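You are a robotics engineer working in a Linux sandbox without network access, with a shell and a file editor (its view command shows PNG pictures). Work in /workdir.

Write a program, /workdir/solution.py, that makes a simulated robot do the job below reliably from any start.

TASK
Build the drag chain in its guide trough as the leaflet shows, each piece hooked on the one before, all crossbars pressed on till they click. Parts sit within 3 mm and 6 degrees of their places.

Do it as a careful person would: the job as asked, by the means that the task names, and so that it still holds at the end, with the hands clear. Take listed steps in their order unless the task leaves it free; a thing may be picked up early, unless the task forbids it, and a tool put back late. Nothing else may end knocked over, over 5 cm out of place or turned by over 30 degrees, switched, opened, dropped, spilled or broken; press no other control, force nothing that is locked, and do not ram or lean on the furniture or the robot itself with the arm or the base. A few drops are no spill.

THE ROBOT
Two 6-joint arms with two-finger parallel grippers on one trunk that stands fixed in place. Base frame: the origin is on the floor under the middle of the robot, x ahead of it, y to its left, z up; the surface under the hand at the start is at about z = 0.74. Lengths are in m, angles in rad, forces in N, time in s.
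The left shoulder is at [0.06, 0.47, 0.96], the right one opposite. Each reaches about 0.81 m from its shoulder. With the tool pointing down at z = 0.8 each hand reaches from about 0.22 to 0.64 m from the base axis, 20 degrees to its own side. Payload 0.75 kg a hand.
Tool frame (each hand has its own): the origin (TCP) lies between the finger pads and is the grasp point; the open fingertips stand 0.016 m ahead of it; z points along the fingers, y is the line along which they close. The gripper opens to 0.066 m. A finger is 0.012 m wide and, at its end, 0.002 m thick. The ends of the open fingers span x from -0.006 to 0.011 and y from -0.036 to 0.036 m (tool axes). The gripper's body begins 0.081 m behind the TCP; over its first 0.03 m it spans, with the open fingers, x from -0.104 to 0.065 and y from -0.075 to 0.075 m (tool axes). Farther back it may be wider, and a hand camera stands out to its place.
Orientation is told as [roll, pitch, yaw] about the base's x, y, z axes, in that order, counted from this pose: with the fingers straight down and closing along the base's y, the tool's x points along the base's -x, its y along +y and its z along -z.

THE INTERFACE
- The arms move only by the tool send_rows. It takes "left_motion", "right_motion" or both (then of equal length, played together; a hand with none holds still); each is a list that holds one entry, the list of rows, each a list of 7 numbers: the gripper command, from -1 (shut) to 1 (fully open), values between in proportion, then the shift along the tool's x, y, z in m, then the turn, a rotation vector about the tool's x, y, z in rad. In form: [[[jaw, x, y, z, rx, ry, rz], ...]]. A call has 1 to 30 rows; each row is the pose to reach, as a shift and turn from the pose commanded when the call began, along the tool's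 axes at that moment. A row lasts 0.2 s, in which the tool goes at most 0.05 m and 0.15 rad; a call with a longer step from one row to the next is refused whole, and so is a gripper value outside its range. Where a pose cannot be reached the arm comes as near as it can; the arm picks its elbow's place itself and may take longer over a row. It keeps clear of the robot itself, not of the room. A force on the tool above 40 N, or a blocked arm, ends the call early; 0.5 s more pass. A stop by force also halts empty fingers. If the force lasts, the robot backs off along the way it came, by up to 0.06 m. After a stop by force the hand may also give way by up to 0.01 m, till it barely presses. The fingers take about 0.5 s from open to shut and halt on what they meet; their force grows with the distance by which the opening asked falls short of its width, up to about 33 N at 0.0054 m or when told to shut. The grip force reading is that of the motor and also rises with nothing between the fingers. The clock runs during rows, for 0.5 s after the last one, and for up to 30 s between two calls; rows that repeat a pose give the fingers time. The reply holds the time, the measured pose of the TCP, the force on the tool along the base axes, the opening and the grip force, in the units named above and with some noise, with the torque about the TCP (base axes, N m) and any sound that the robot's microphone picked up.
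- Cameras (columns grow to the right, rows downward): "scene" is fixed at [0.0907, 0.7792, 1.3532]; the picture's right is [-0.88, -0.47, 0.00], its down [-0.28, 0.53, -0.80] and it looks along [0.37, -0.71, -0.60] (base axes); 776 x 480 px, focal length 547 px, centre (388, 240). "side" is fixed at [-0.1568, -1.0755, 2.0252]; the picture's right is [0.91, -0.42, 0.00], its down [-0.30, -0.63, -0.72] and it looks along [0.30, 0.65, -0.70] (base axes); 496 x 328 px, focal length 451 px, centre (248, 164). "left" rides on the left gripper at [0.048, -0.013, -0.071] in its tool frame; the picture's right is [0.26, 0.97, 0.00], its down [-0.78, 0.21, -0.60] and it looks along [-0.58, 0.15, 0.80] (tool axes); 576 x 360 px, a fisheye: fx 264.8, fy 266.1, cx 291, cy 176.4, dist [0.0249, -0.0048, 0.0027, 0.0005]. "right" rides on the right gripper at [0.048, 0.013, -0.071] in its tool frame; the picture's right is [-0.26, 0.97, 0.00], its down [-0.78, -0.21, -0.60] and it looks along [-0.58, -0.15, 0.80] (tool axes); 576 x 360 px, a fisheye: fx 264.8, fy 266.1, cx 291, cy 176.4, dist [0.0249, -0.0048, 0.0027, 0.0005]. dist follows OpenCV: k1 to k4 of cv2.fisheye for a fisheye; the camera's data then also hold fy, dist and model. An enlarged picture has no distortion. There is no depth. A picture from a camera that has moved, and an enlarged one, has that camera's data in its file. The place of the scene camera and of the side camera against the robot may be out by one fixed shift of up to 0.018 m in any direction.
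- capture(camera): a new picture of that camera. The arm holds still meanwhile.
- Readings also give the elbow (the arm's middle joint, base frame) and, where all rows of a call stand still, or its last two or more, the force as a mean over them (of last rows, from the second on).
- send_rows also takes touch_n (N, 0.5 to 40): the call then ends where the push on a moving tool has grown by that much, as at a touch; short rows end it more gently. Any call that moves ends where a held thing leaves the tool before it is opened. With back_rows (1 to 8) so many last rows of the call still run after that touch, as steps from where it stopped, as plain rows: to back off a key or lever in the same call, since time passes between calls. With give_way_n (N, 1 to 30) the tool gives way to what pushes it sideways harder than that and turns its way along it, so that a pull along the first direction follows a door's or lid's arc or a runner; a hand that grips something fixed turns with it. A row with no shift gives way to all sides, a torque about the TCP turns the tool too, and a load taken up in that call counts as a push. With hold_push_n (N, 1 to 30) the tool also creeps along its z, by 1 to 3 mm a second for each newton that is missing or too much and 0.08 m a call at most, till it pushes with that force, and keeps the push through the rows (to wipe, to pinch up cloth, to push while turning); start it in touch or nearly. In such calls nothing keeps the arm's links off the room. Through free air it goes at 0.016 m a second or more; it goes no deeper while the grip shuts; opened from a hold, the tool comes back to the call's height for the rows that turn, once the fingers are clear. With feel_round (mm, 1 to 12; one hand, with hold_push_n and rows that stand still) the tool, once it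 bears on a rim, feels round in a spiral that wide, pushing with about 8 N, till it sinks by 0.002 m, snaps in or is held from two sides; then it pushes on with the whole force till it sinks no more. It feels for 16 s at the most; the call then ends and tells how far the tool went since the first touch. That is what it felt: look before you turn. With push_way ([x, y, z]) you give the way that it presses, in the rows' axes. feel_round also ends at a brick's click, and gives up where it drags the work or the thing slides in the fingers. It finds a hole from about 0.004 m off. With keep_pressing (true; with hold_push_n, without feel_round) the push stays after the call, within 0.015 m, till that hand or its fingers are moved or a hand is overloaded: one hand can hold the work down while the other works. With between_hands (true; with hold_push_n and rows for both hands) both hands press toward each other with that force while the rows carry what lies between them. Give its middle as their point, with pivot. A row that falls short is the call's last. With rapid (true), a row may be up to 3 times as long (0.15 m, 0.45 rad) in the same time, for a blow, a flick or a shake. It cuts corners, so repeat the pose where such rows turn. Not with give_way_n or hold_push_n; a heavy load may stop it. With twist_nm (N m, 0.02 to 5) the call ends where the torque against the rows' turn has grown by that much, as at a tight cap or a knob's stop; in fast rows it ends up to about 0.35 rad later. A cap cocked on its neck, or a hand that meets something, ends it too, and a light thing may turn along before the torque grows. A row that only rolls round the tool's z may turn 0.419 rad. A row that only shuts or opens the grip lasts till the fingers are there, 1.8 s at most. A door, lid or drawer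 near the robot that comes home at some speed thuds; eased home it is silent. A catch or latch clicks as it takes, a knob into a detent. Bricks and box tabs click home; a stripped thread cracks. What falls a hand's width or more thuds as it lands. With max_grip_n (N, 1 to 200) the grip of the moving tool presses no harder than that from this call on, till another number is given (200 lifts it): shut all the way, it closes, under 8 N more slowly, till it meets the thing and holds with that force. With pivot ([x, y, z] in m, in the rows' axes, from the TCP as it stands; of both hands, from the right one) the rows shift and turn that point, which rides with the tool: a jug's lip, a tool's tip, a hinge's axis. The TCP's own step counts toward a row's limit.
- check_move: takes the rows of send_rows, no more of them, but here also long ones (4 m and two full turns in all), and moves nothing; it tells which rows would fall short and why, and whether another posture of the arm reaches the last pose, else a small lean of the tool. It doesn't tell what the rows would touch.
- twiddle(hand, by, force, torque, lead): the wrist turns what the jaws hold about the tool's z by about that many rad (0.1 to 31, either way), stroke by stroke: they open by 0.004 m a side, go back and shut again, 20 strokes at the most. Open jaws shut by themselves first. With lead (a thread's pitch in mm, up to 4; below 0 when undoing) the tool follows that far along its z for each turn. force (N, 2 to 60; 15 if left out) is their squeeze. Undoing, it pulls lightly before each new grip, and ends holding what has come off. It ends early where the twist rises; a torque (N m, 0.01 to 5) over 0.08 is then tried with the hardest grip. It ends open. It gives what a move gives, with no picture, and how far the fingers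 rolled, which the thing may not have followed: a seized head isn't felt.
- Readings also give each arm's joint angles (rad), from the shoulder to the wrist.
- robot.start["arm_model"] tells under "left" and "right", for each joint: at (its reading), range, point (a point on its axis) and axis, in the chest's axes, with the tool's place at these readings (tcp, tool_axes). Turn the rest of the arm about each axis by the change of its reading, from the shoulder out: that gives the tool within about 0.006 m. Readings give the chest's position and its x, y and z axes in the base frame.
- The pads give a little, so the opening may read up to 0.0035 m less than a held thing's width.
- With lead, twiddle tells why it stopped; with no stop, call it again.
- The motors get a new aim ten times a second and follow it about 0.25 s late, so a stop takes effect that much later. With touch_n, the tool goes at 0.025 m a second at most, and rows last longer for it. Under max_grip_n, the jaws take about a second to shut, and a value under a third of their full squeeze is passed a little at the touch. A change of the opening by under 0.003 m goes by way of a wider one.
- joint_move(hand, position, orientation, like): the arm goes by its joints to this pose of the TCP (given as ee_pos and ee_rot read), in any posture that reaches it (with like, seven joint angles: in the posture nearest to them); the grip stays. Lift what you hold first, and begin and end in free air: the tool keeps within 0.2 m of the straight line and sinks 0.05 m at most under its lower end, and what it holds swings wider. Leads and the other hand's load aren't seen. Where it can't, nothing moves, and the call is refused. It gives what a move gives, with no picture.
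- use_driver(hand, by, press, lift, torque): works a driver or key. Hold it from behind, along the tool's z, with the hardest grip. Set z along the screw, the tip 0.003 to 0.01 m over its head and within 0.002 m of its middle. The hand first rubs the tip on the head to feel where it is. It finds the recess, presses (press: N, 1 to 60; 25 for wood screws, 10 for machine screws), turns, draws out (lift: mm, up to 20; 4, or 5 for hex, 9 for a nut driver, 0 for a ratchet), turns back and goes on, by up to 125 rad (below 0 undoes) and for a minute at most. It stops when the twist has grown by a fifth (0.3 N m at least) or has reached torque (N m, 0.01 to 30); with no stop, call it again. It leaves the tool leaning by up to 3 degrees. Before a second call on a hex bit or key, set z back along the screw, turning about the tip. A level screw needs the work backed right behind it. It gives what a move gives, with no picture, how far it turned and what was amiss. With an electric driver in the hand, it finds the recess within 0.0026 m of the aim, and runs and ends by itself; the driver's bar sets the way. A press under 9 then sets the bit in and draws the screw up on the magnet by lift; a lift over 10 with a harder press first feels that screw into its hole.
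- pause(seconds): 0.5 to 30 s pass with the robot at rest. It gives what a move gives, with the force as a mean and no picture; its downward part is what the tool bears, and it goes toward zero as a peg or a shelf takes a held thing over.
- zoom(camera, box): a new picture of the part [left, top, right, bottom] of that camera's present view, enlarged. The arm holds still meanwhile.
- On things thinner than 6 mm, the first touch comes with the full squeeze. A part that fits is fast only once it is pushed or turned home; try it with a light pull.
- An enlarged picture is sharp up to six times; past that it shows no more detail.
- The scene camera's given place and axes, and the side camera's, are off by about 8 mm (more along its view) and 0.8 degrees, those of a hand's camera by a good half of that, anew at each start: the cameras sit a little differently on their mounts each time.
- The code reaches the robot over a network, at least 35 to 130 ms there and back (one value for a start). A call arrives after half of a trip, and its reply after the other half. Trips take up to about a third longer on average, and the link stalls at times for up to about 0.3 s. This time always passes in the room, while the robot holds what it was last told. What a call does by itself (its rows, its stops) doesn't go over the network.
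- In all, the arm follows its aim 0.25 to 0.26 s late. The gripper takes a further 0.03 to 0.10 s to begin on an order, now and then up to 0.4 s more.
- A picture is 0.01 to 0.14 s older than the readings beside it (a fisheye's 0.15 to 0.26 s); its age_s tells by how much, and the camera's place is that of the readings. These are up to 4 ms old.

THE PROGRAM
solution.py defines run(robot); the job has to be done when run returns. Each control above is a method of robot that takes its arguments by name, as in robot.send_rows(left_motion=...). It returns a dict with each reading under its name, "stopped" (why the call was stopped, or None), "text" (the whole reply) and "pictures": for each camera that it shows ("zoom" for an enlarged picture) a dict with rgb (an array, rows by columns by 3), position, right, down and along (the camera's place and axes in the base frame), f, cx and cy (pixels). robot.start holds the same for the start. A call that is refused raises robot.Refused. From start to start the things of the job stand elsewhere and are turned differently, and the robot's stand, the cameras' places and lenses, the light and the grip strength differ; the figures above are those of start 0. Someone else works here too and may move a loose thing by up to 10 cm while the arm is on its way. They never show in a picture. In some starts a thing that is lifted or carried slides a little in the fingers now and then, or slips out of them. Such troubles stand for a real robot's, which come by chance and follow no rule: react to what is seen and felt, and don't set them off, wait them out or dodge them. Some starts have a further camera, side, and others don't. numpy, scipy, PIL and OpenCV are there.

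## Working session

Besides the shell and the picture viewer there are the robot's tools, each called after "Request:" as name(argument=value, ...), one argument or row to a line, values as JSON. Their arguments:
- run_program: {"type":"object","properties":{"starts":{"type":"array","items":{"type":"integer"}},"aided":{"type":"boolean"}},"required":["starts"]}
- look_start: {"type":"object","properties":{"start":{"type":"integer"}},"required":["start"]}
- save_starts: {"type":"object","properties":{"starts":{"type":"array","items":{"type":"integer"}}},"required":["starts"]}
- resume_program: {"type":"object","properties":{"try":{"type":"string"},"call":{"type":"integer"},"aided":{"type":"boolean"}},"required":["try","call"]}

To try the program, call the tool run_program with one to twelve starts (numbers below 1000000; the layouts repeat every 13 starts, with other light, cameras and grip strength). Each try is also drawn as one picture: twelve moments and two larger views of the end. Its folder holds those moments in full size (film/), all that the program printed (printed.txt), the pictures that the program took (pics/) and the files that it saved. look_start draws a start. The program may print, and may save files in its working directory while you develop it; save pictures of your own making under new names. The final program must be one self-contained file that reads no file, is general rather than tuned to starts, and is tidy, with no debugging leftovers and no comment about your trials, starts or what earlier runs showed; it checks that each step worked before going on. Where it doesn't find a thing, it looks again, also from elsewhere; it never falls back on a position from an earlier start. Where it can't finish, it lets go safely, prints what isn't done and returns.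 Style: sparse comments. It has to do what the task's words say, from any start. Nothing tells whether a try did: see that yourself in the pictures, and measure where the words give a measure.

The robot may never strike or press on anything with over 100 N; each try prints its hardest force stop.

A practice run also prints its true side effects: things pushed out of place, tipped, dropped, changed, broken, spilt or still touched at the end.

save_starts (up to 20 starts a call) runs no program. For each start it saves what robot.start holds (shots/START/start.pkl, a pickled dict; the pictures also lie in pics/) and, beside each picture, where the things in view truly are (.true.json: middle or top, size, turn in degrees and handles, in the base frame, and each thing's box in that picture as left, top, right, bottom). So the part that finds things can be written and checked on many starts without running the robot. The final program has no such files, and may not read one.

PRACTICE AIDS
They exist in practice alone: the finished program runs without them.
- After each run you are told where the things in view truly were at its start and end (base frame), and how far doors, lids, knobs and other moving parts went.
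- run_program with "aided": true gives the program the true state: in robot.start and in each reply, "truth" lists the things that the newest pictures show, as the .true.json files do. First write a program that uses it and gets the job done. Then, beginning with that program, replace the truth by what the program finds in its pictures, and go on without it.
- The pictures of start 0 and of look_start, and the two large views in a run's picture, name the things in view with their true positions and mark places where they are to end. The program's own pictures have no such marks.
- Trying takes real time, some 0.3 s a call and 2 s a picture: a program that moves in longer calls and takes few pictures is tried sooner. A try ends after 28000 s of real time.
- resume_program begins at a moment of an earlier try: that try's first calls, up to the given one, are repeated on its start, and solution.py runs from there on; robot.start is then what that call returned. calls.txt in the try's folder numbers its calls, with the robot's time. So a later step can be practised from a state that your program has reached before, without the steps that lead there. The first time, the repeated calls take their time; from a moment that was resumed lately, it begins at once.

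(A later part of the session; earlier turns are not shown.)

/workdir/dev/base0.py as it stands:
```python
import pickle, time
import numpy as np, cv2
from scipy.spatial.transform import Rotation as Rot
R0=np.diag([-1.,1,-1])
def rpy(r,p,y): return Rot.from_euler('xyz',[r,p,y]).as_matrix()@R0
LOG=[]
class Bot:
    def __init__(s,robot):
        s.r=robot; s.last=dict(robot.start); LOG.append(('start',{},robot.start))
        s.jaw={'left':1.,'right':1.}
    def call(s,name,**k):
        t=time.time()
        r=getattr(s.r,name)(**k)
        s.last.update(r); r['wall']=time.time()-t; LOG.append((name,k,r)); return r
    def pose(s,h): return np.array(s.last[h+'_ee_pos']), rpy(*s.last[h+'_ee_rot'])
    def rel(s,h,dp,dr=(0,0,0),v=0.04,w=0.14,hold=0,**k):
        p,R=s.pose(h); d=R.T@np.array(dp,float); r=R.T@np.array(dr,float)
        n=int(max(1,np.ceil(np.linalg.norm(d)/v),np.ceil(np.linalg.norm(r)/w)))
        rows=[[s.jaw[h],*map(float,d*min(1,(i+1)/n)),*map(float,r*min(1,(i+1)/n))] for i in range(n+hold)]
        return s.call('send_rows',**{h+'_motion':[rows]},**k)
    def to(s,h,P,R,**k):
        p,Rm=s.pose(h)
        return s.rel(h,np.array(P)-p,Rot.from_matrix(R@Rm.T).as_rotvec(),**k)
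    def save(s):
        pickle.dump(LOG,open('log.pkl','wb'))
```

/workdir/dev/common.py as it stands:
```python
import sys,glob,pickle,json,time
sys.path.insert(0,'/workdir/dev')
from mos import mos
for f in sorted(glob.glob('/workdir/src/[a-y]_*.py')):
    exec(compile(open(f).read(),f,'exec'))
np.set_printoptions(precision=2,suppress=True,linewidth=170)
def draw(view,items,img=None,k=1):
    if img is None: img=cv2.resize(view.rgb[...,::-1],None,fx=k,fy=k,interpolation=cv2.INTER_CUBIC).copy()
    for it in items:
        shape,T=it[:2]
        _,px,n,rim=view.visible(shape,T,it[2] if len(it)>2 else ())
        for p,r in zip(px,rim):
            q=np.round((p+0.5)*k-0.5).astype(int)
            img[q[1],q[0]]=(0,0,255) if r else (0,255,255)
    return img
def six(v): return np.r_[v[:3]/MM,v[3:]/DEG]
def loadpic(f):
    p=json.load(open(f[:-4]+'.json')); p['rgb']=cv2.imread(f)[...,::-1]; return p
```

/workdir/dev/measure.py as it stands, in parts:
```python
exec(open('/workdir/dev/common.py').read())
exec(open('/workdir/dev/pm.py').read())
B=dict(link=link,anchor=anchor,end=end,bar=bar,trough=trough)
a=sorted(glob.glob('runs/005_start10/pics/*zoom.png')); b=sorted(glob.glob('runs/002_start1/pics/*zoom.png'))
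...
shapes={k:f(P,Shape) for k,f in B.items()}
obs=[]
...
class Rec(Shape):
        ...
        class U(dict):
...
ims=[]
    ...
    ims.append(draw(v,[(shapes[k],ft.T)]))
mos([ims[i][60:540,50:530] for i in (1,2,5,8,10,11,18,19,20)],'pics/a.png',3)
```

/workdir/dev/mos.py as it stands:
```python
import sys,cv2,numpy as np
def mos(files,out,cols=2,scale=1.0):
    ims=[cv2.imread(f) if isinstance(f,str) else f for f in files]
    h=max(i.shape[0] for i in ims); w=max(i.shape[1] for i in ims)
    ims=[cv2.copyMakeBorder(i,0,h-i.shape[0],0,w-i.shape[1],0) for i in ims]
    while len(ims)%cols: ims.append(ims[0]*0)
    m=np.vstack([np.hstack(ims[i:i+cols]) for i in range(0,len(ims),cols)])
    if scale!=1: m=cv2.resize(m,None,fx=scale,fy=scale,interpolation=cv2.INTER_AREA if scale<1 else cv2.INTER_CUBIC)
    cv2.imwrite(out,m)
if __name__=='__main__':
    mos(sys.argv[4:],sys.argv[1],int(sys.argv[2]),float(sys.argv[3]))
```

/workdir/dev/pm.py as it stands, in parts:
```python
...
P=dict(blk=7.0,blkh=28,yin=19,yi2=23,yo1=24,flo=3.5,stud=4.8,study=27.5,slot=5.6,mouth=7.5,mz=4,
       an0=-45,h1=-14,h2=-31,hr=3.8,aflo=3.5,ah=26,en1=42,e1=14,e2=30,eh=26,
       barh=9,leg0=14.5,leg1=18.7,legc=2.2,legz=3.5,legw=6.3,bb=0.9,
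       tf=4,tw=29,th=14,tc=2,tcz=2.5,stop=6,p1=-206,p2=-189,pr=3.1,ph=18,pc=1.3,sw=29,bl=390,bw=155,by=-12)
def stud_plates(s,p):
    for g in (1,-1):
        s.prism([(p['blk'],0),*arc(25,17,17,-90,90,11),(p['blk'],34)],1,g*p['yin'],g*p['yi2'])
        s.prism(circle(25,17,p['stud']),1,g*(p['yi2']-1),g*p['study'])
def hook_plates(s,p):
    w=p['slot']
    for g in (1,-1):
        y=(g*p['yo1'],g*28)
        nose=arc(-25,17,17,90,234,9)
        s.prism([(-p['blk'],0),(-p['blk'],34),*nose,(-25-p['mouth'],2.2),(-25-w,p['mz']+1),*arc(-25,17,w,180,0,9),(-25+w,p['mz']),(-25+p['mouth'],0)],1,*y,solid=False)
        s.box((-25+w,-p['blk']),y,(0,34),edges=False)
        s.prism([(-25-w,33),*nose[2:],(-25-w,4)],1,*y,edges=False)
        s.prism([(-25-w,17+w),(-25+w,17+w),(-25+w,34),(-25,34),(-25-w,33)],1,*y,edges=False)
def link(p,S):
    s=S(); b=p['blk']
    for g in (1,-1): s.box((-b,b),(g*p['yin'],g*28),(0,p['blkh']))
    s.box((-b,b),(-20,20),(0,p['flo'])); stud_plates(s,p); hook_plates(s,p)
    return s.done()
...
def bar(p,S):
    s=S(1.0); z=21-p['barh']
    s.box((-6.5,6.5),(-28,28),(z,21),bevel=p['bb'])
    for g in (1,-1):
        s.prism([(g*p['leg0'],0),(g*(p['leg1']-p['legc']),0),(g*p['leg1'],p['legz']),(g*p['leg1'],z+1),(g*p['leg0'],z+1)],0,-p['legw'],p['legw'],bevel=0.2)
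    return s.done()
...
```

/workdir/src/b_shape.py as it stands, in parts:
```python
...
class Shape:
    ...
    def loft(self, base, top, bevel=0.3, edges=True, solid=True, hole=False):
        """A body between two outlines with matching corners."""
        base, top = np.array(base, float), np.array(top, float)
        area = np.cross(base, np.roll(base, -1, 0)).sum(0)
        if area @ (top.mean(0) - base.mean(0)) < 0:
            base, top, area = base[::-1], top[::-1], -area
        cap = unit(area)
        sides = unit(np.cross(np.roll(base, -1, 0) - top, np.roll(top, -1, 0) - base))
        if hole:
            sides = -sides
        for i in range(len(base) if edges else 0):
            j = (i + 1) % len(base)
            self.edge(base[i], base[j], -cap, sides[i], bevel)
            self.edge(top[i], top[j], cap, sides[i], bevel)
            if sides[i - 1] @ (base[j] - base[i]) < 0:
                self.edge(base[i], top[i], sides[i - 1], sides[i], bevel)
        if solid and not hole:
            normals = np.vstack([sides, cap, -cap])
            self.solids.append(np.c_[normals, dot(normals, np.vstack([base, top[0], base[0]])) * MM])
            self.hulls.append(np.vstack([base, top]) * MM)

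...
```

View /workdir/pics/a.png

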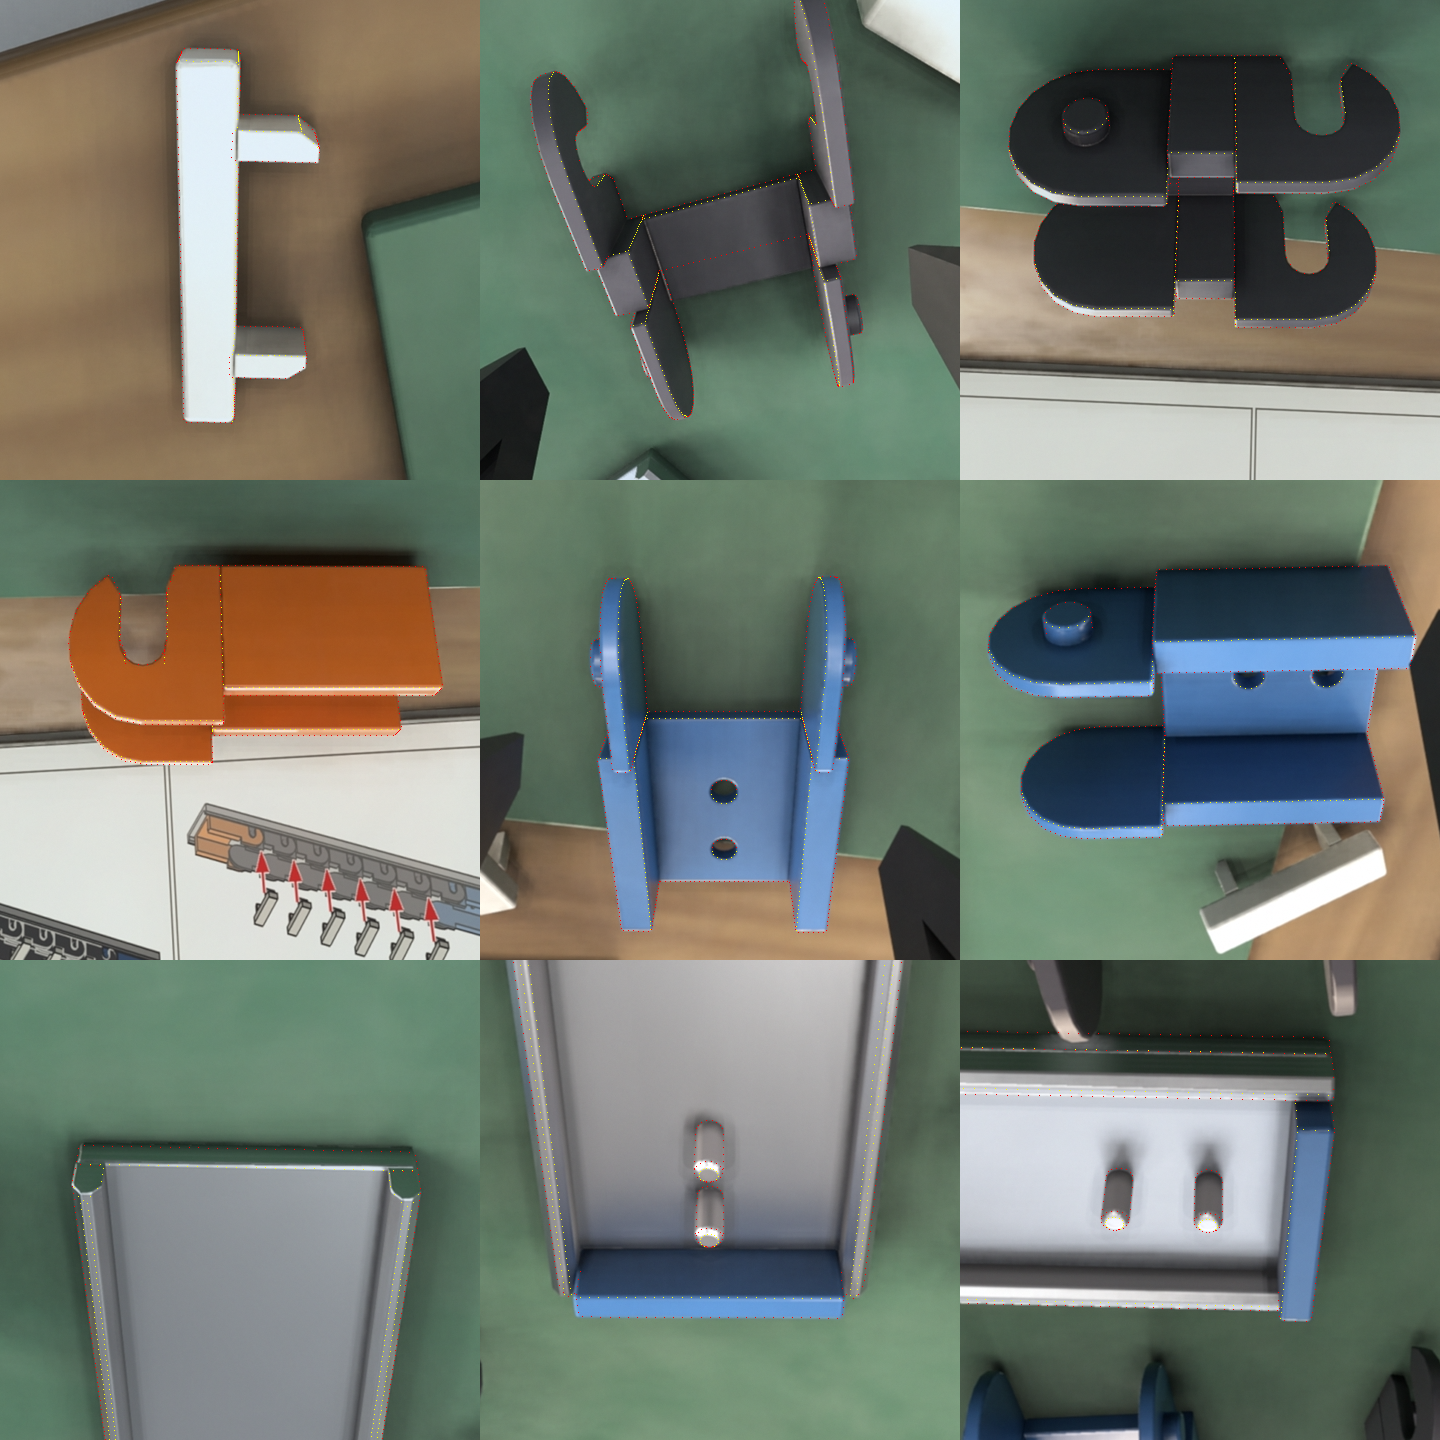

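```bash
cd /workdir && python3 - <<'EOF'
s=open('dev/pm.py').read()
s=s.replace("s.box((-b,b),(-20,20),(0,p['flo']))","s.box((p['fx0'],p['fx1']),(-20,20),(0,p['flo']))")
s=s.replace("(-25-p['mouth'],2.2),(-25-w,p['mz']+1)","(-25-p['m2'],p['m2z']),(-25-w,p['mz2'])")
s=s.replace("def stud_plates","P.update({'blk': 7.03, 'blkh': 26.94, 'yin': 19.74, 'yi2': 23.38, 'yo1': 24.21, 'flo': 4.5, 'stud': 4.88, 'study': 27.96, 'slot': 5.39, 'mouth': 7.75, 'mz': 6.04, 'an0': -45.25, 'h1': -14.19, 'h2': -33.28, 'hr': 3.66, 'aflo': 4.71, 'ah': 26.95, 'en1': 42.34, 'e1': 12.24, 'e2': 30.25, 'eh': 27.15, 'barh': 9.0, 'leg0': 14.98, 'leg1': 19.16, 'legc': 2.2, 'legz': 2.84, 'legw': 6.69, 'bb': 0.9, 'tf': 5.24, 'tw': 29.03, 'th': 14.46, 'tc': 2.24, 'tcz': 3, 'stop': 6.98, 'p1': -205.05, 'p2': -186.09, 'pr': 2.89, 'ph': 18.28, 'pc': 0.97, 'sw': 29.03},fx0=-7,fx1=13,m2=7.8,m2z=2.2,mz2=6,bw=6.5)\ndef stud_plates",1)
s=s.replace("s.box((-6.5,6.5),(-28,28)","s.box((-p['bw'],p['bw']),(-28,28)")
open('dev/pm.py','w').write(s)
s=open('dev/measure.py').read()
s=s.replace("mos([ims[i][60:540,50:530] for i in (1,2,5,8,10,11,18,19,20)],'pics/a.png',3)","""def crop(i,x,y,k=4,w=110):
    v,kk,T=obs[i]; im=draw(v,[(shapes[kk],T)],k=k); m=((im==(0,0,255)).all(2)|(im==(0,255,255)).all(2)).astype(np.uint8); im[cv2.dilate(m,np.ones((2,2)))>0]=(0,0,255); return im[y*k:(y+w)*k,x*k:(x+w)*k]
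mos([crop(18,100,225),crop(20,340,130),crop(19,105,330),crop(2,190,260),crop(5,360,100),crop(1,275,150)],'pics/a.png',3)""")
open('dev/measure.py','w').write(s)
EOF
python3 dev/measure.py | tail -n 2
```

```text
runs/005_start10/pics/047_zoom.png trough 0.53
runs/002_start1/pics/010_zoom.png trough 0.62Traceback (most recent call last):
  File "/workdir/dev/measure.py", line 44, in <module>
    if n in U.used: D[k][:,:,j]=(f({**P,n:P[n]+0.01},Rec).points-s.points)/0.01
                                 ~^^^^^^^^^^^^^^^^^^^^^^^
  File "<string>", line 23, in link
  File "<string>", line 16, in hook_plates
  File "/workdir/src/b_shape.py", line 39, in prism
    self.loft(np.insert(outline, axis, low, 1), np.insert(outline, axis, high, 1), **options)
    ~~~~~~~~~^^^^^^^^^^^^^^^^^^^^^^^^^^^^^^^^^^^^^^^^^^^^^^^^^^^^^^^^^^^^^^^^^^^^^^^^^^^^^^^^
  File "/workdir/src/b_shape.py", line 29, in loft
    self.edge(top[i], top[j], cap, sides[i], bevel)
    ~~~~~~~~~^^^^^^^^^^^^^^^^^^^^^^^^^^^^^^^^^^^^^^
  File "/workdir/dev/measure.py", line 31, in edge
    c=max(1,int(round(L/sp))) if Rec.counts is None else Rec.counts[len(self.cs)]
                                                         ~~~~~~~~~~^^^^^^^^^^^^^^
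IndexError: list index out of range
```

View /workdir/pics/a.png

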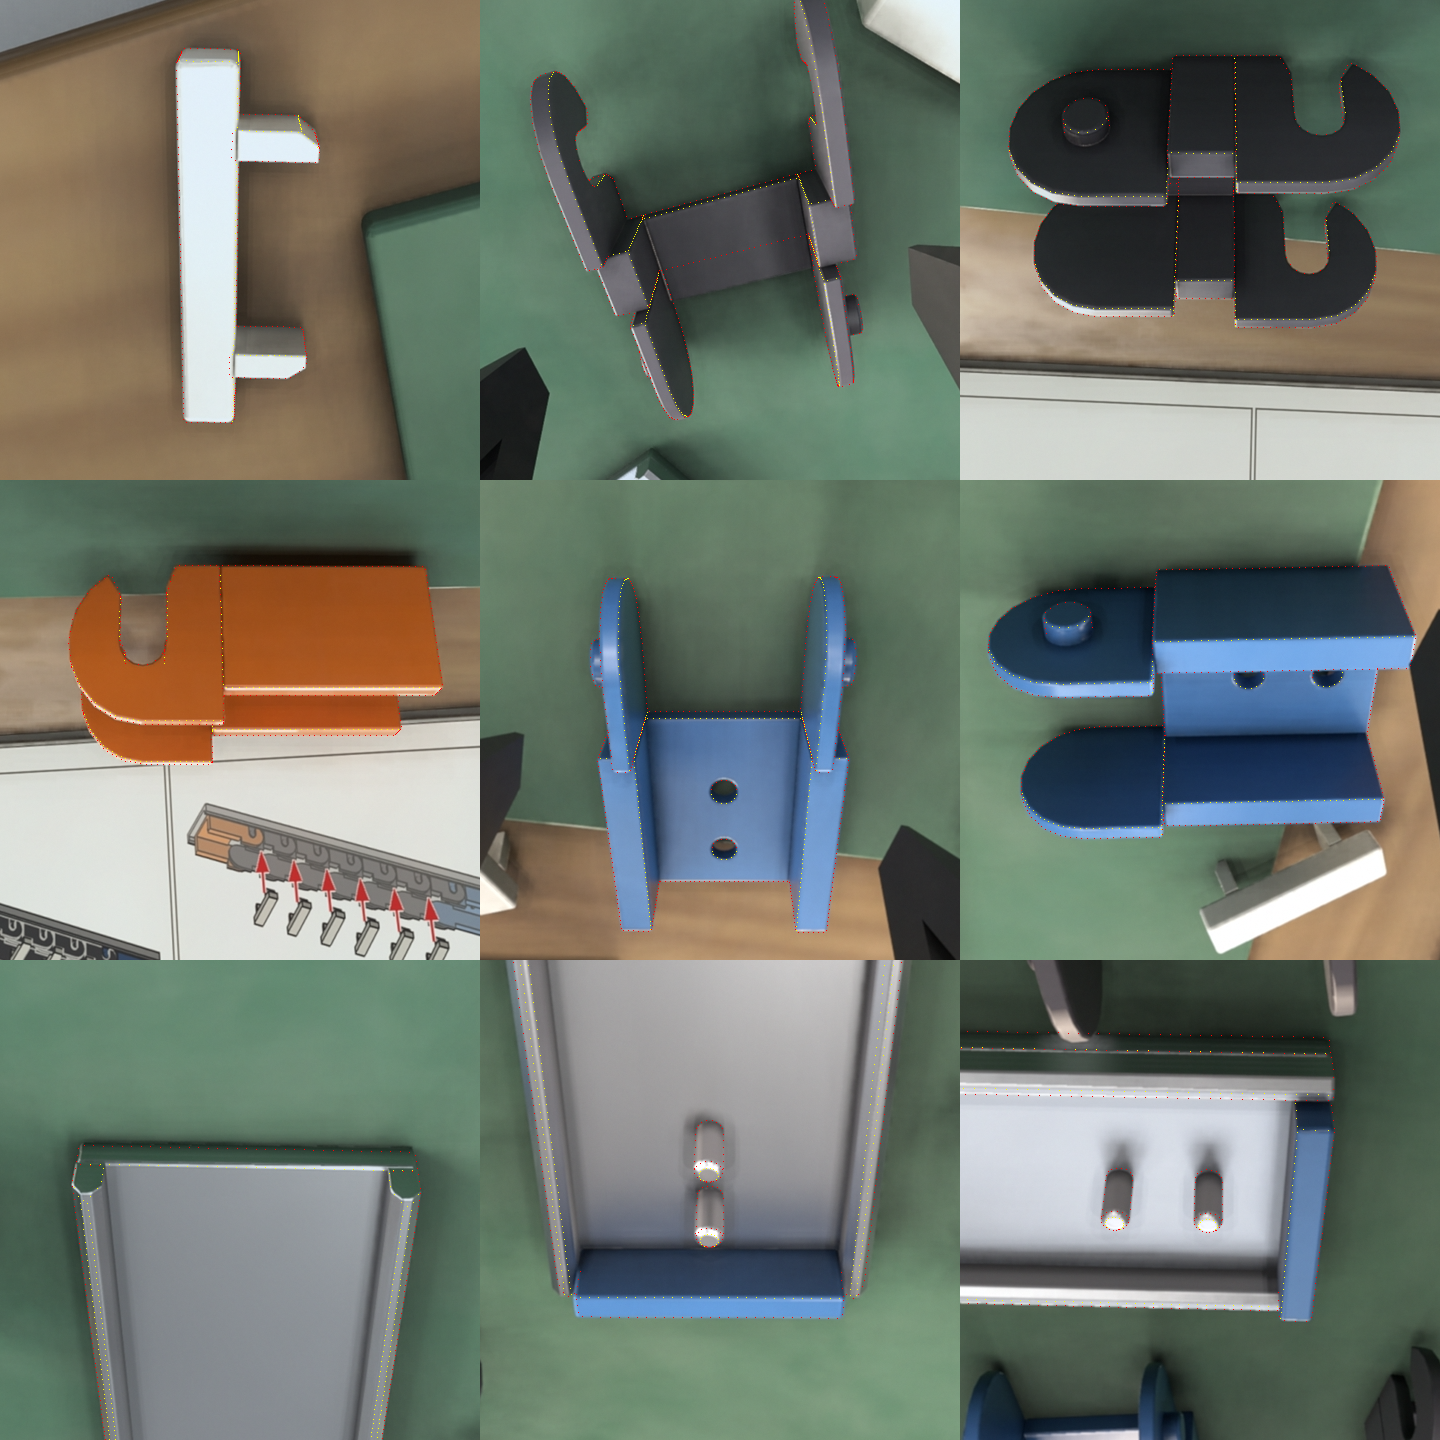

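```bash
cd /workdir && sed -i 's/(base\[j\] - base\[i\]) < 0:/(base[j] - base[i]) < -1e-6:/' src/b_shape.py && python3 dev/measure.py | tail -n 2
```

```text
runs/005_start10/pics/047_zoom.png trough 0.53
runs/002_start1/pics/010_zoom.png trough 0.62Traceback (most recent call last):
  File "/workdir/dev/measure.py", line 44, in <module>
    if n in U.used: D[k][:,:,j]=(f({**P,n:P[n]+0.01},Rec).points-s.points)/0.01
                                 ~^^^^^^^^^^^^^^^^^^^^^^^
  File "<string>", line 23, in link
  File "<string>", line 16, in hook_plates
  File "/workdir/src/b_shape.py", line 39, in prism
    self.loft(np.insert(outline, axis, low, 1), np.insert(outline, axis, high, 1), **options)
    ~~~~~~~~~^^^^^^^^^^^^^^^^^^^^^^^^^^^^^^^^^^^^^^^^^^^^^^^^^^^^^^^^^^^^^^^^^^^^^^^^^^^^^^^^
  File "/workdir/src/b_shape.py", line 29, in loft
    self.edge(top[i], top[j], cap, sides[i], bevel)
    ~~~~~~~~~^^^^^^^^^^^^^^^^^^^^^^^^^^^^^^^^^^^^^^
  File "/workdir/dev/measure.py", line 31, in edge
    c=max(1,int(round(L/sp))) if Rec.counts is None else Rec.counts[len(self.cs)]
                                                         ~~~~~~~~~~^^^^^^^^^^^^^^
IndexError: list index out of range
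```

```bash
cd /workdir && python3 - <<'EOF'
s=open('dev/measure.py').read()
s=s.replace("            if n in U.used: D[k][:,:,j]=(f({**P,n:P[n]+0.01},Rec).points-s.points)/0.01","""            if n in U.used:
                for e in (0.01,-0.01):
                    try: D[k][:,:,j]=(f({**P,n:P[n]+e},Rec).points-s.points)/e; break
                    except (IndexError,ValueError): pass""")
open('dev/measure.py','w').write(s)
EOF
python3 dev/measure.py | tail -n 2
```

```text
{'blk': 7.05, 'blkh': 26.94, 'yin': 19.74, 'yi2': 23.38, 'yo1': 24.21, 'flo': 3.69, 'stud': 4.88, 'study': 27.97, 'slot': 5.39, 'mouth': 7.28, 'mz': 4.91, 'an0': -45.23, 'h1': -14.17, 'h2': -33.27, 'hr': 3.66, 'aflo': 4.71, 'ah': 26.95, 'en1': 42.25, 'e1': 12.14, 'e2': 30.19, 'eh': 27.11, 'barh': 8.99, 'leg0': 14.98, 'leg1': 19.14, 'legc': 2.33, 'legz': 2.79, 'legw': 6.72, 'bb': 0.9, 'tf': 5.1, 'tw': 28.34, 'th': 14.59, 'tc': 3.11, 'tcz': 6.66, 'stop': 6.9, 'p1': -205.27, 'p2': -186.2, 'pr': 2.64, 'ph': 17.89, 'pc': 0.69, 'sw': 28.91, 'bl': 390.0, 'bw': 6.44, 'by': -12.0, 'fx0': -6.96, 'fx1': 15.93, 'm2': 8.44, 'm2z': 2.59, 'mz2': 7.47}
bar 0.76; bar 0.71; link 0.62; link 0.59; link 0.67; link 0.67; bar 0.63; bar 0.77; end 0.73; anchor 0.62; anchor 0.66; anchor 0.69; anchor 0.78; end 0.77; link 0.69; bar 0.71; link 0.7; bar 0.69; trough 0.55; trough 0.54; trough 0.57; trough 0.47; trough 0.59; 
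```

View /workdir/pics/a.png

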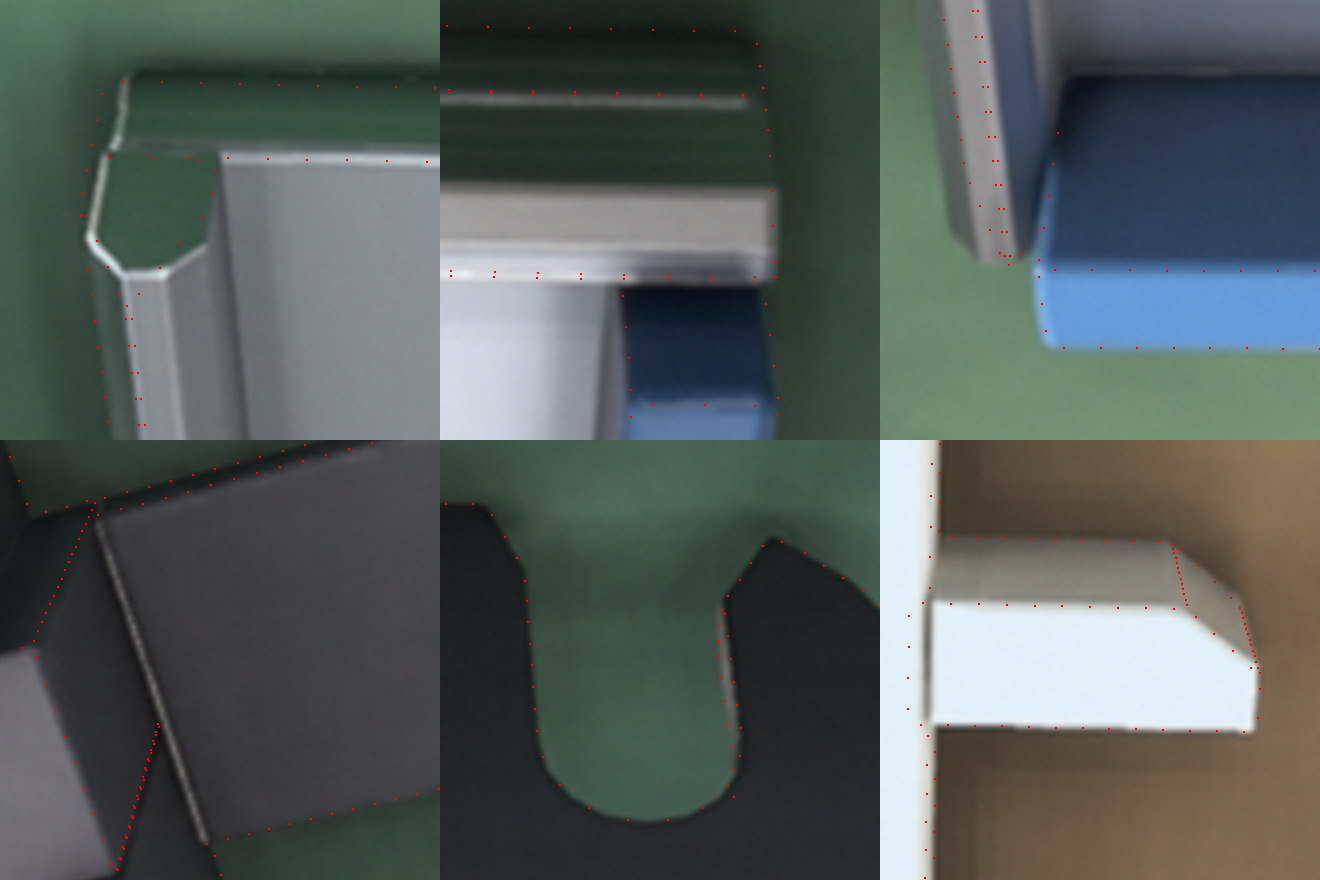

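```bash
cd /workdir && cat dev/base0.py > solution.py; cat >> solution.py <<'EOF'
def run(robot):
    b=Bot(robot); rng=np.random.default_rng(0)
    tr=[t for t in robot.start['truth'] if t['name']=='guide trough'][0]['centre']
    def pic(h,tag):
        r=b.call('zoom',camera=h,box=[130,10,450,290]); r['tag']=tag
    try:
        for h,s in (('right',-1),('left',1)):
            b.to(h,[tr[0]-0.1,tr[1]+0.2*s,0.95],rpy(0,0,0),hold=1)
        for h,s in (('right',-1),('left',1)):
            b.to(h,[tr[0]-0.09,tr[1]+0.2*s,0.83],rpy(0,0.2,0),hold=2)
            for j in (0.7,-0.6,-1,1):
                b.jaw[h]=j; r=b.rel(h,[0,0,0],hold=4); print(h,j,r[h+'_finger_gap']); pic(h,'finger')
        b.to('right',[0.3,-0.45,1.0],rpy(0,0,0))
        h='left'
        for i in range(20):
            P=[tr[0]+rng.uniform(-0.12,0.06),tr[1]+rng.uniform(0,0.3),rng.uniform(0.86,0.95)]
            b.to(h,P,rpy(*rng.uniform(-0.2,0.2,2),-1.9+i*0.2),hold=3); pic(h,'field')
        P=[tr[0],tr[1]+0.19,0.82]
        b.to(h,P,rpy(0,0,1.57),hold=2);b.to(h,P,rpy(0,0,1.57),hold=2); pic(h,'step')
        for ax in range(3):
            for sg in [1]*5+[-1]*6+[1]:
                d=np.zeros(3); d[ax]=sg*0.002
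                b.rel(h,d,hold=3); pic(h,'step')
    finally:
        b.save()
EOF
```

```text
(no output)
```

Request:
run_program(
  starts=[3,6,9],
  aided=true,
)

```text
start 3: the program ran to its end; ended at 120 s after 136 calls; force stops 0; side effects: none; picture: runs/006_start3/film.png
truly, at the start (base frame, m): blue anchor bracket middle [0.611, 0.091, 0.767], turned 99.0 degrees; orange end bracket middle [0.61, -0.13, 0.767], turned -18.0 degrees; loose chain link middle [0.345, 0.31, 0.767], turned 153.0 degrees; loose chain link middle [0.387, 0.439, 0.764], turned -142.0 degrees; loose chain link middle [0.586, 0.376, 0.767], turned 79.0 degrees; loose chain link middle [0.427, -0.287, 0.767], turned 168.0 degrees; loose chain link middle [0.669, -0.238, 0.757], turned 115.0 degrees; loose chain link middle [0.593, -0.37, 0.764], turned 107.0 degrees; white crossbar middle [0.327, -0.025, 0.76], turned -137.0 degrees; white crossbar middle [0.593, 0.296, 0.76], turned -57.0 degrees; white crossbar middle [0.563, 0.161, 0.76], turned -98.0 degrees; white crossbar middle [0.378, 0.05, 0.76], turned -71.0 degrees; white crossbar middle [0.302, 0.057, 0.75], turned 172.0 degrees; white crossbar middle [0.329, -0.207, 0.76], turned 170.0 degrees; chain kit board middle [0.47, 0.035, 0.745], turned -90.0 degrees; guide trough middle [0.482, 0.035, 0.76], turned -90.0 degrees
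truly, at the end (base frame, m): blue anchor bracket middle [0.611, 0.091, 0.767], turned 99.0 degrees; orange end bracket middle [0.61, -0.13, 0.767], turned -18.0 degrees; loose chain link middle [0.345, 0.31, 0.767], turned 153.0 degrees; loose chain link middle [0.387, 0.439, 0.764], turned -142.0 degrees; loose chain link middle [0.586, 0.376, 0.767], turned 79.0 degrees; loose chain link middle [0.427, -0.287, 0.767], turned 168.0 degrees; loose chain link middle [0.669, -0.238, 0.757], turned 115.0 degrees; loose chain link middle [0.593, -0.37, 0.764], turned 107.0 degrees; white crossbar middle [0.327, -0.025, 0.76], turned -137.0 degrees; white crossbar middle [0.593, 0.296, 0.76], turned -57.0 degrees; white crossbar middle [0.563, 0.161, 0.76], turned -98.0 degrees; white crossbar middle [0.378, 0.05, 0.76], turned -71.0 degrees; white crossbar middle [0.302, 0.057, 0.75], turned 172.0 degrees; white crossbar middle [0.329, -0.207, 0.76], turned 170.0 degrees; guide trough middle [0.482, 0.035, 0.76], turned -90.0 degrees; chain kit board middle [0.47, 0.035, 0.745], turned -90.0 degrees
right 0.7 0.056
right -0.6 0.0133
right -1 0.0
right 1 0.0656
left 0.7 0.056
left -0.6 0.0129
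left -1 0.0
left 1 0.0659

start 6: the program ran to its end; ended at 123 s after 136 calls; force stops 0; side effects: none; picture: runs/006_start6/film.png
truly, at the start (base frame, m): blue anchor bracket middle [0.532, -0.024, 0.767], turned -87.0 degrees; orange end bracket middle [0.559, -0.118, 0.767], turned -175.0 degrees; loose chain link middle [0.301, 0.152, 0.767], turned 159.0 degrees; loose chain link middle [0.425, 0.2, 0.767], turned -95.0 degrees; loose chain link middle [0.557, 0.233, 0.767], turned -27.0 degrees; loose chain link middle [0.301, -0.458, 0.767], turned -7.0 degrees; loose chain link middle [0.282, -0.29, 0.767], turned -82.0 degrees; loose chain link middle [0.587, -0.438, 0.764], turned -8.0 degrees; white crossbar middle [0.42, 0.28, 0.755], turned -124.0 degrees; white crossbar middle [0.501, 0.065, 0.76], turned -12.0 degrees; white crossbar middle [0.316, -0.002, 0.76], turned -25.0 degrees; white crossbar middle [0.509, -0.364, 0.76], turned -11.0 degrees; white crossbar middle [0.376, -0.235, 0.76], turned -176.0 degrees; white crossbar middle [0.37, -0.468, 0.76], turned 10.0 degrees; guide trough middle [0.432, -0.115, 0.76], turned -90.0 degrees; chain kit board middle [0.42, -0.115, 0.745], turned -90.0 degrees
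truly, at the end (base frame, m): blue anchor bracket middle [0.532, -0.024, 0.767], turned -87.0 degrees; orange end bracket middle [0.559, -0.118, 0.767], turned -175.0 degrees; loose chain link middle [0.301, 0.152, 0.767], turned 159.0 degrees; loose chain link middle [0.425, 0.2, 0.767], turned -95.0 degrees; loose chain link middle [0.557, 0.233, 0.767], turned -27.0 degrees; loose chain link middle [0.301, -0.458, 0.767], turned -7.0 degrees; loose chain link middle [0.282, -0.29, 0.767], turned -82.0 degrees; loose chain link middle [0.587, -0.438, 0.764], turned -8.0 degrees; white crossbar middle [0.42, 0.28, 0.755], turned -124.0 degrees; white crossbar middle [0.501, 0.065, 0.76], turned -12.0 degrees; white crossbar middle [0.316, -0.002, 0.76], turned -25.0 degrees; white crossbar middle [0.509, -0.364, 0.76], turned -11.0 degrees; white crossbar middle [0.376, -0.235, 0.76], turned -176.0 degrees; white crossbar middle [0.37, -0.468, 0.76], turned 10.0 degrees; guide trough middle [0.432, -0.115, 0.76], turned -90.0 degrees; chain kit board middle [0.42, -0.115, 0.745], turned -90.0 degrees
right 0.7 0.0558
right -0.6 0.0128
right -1 0.0
right 1 0.066
left 0.7 0.0561
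left -0.6 0.0133
left -1 0.0001
left 1 0.0663

start 9: the program ran to its end; ended at 119 s after 136 calls; force stops 0; side effects: none; picture: runs/006_start9/film.png
truly, at the start (base frame, m): blue anchor bracket middle [0.583, 0.098, 0.767], turned 122.0 degrees; orange end bracket middle [0.591, -0.141, 0.767], turned -57.0 degrees; loose chain link middle [0.376, 0.451, 0.763], turned -43.0 degrees; loose chain link middle [0.477, 0.388, 0.767], turned -91.0 degrees; loose chain link middle [0.577, 0.281, 0.767], turned -114.0 degrees; loose chain link middle [0.329, -0.213, 0.767], turned -82.0 degrees; loose chain link middle [0.665, -0.308, 0.757], turned -90.0 degrees; loose chain link middle [0.467, -0.33, 0.767], turned 56.0 degrees; white crossbar middle [0.305, 0.172, 0.755], turned 27.0 degrees; white crossbar middle [0.304, 0.289, 0.75], turned 11.0 degrees; white crossbar middle [0.368, -0.128, 0.76], turned -150.0 degrees; white crossbar middle [0.375, 0.11, 0.76], turned 98.0 degrees; white crossbar middle [0.298, -0.051, 0.747], turned -163.0 degrees; white crossbar middle [0.296, 0.044, 0.75], turned 166.0 degrees; guide trough middle [0.482, 0.035, 0.76], turned -90.0 degrees; chain kit board middle [0.47, 0.035, 0.745], turned -90.0 degrees
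truly, at the end (base frame, m): blue anchor bracket middle [0.583, 0.098, 0.767], turned 122.0 degrees; orange end bracket middle [0.591, -0.141, 0.767], turned -57.0 degrees; loose chain link middle [0.376, 0.451, 0.763], turned -43.0 degrees; loose chain link middle [0.477, 0.388, 0.767], turned -91.0 degrees; loose chain link middle [0.577, 0.281, 0.767], turned -114.0 degrees; loose chain link middle [0.329, -0.213, 0.767], turned -82.0 degrees; loose chain link middle [0.665, -0.308, 0.757], turned -90.0 degrees; loose chain link middle [0.467, -0.33, 0.767], turned 56.0 degrees; white crossbar middle [0.305, 0.172, 0.755], turned 27.0 degrees; white crossbar middle [0.304, 0.289, 0.75], turned 11.0 degrees; white crossbar middle [0.368, -0.128, 0.76], turned -150.0 degrees; white crossbar middle [0.375, 0.11, 0.76], turned 98.0 degrees; white crossbar middle [0.298, -0.051, 0.747], turned -163.0 degrees; white crossbar middle [0.296, 0.044, 0.75], turned 166.0 degrees; guide trough middle [0.482, 0.035, 0.76], turned -90.0 degrees; chain kit board middle [0.47, 0.035, 0.745], turned -90.0 degrees
right 0.7 0.0559
right -0.6 0.0131
right -1 0.0
right 1 0.0661
left 0.7 0.056
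left -0.6 0.0131
left -1 0.0
left 1 0.0656
```

```bash
cd /workdir; ls -l --time-style=full-iso runs/*/log.pkl; P=$(ls -d runs/*|tail -n1)/pics; python3 dev/mos.py pics/a.png 3 1 $(ls $P/*zoom.png | sed -n '2p;3p;4p;8p') $(ls runs/007*/pics/*zoom.png | sed -n '4p;30p')
```

```text
-rw-r--r-- 1 agent agent 11279360 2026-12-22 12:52:53.429819972 +0000 runs/003_start1/log.pkl
-rw-r--r-- 1 agent agent 18986685 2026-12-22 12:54:43.577824618 +0000 runs/005_start10/log.pkl
-rw-r--r-- 1 agent agent 68083477 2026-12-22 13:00:21.129838855 +0000 runs/006_start3/log.pkl
-rw-r--r-- 1 agent agent 68083389 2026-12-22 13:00:27.669839131 +0000 runs/006_start6/log.pkl
-rw-r--r-- 1 agent agent 68082508 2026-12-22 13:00:22.261838903 +0000 runs/006_start9/log.pklls: cannot access 'runs/007*/pics/*zoom.png': No such file or directory
```

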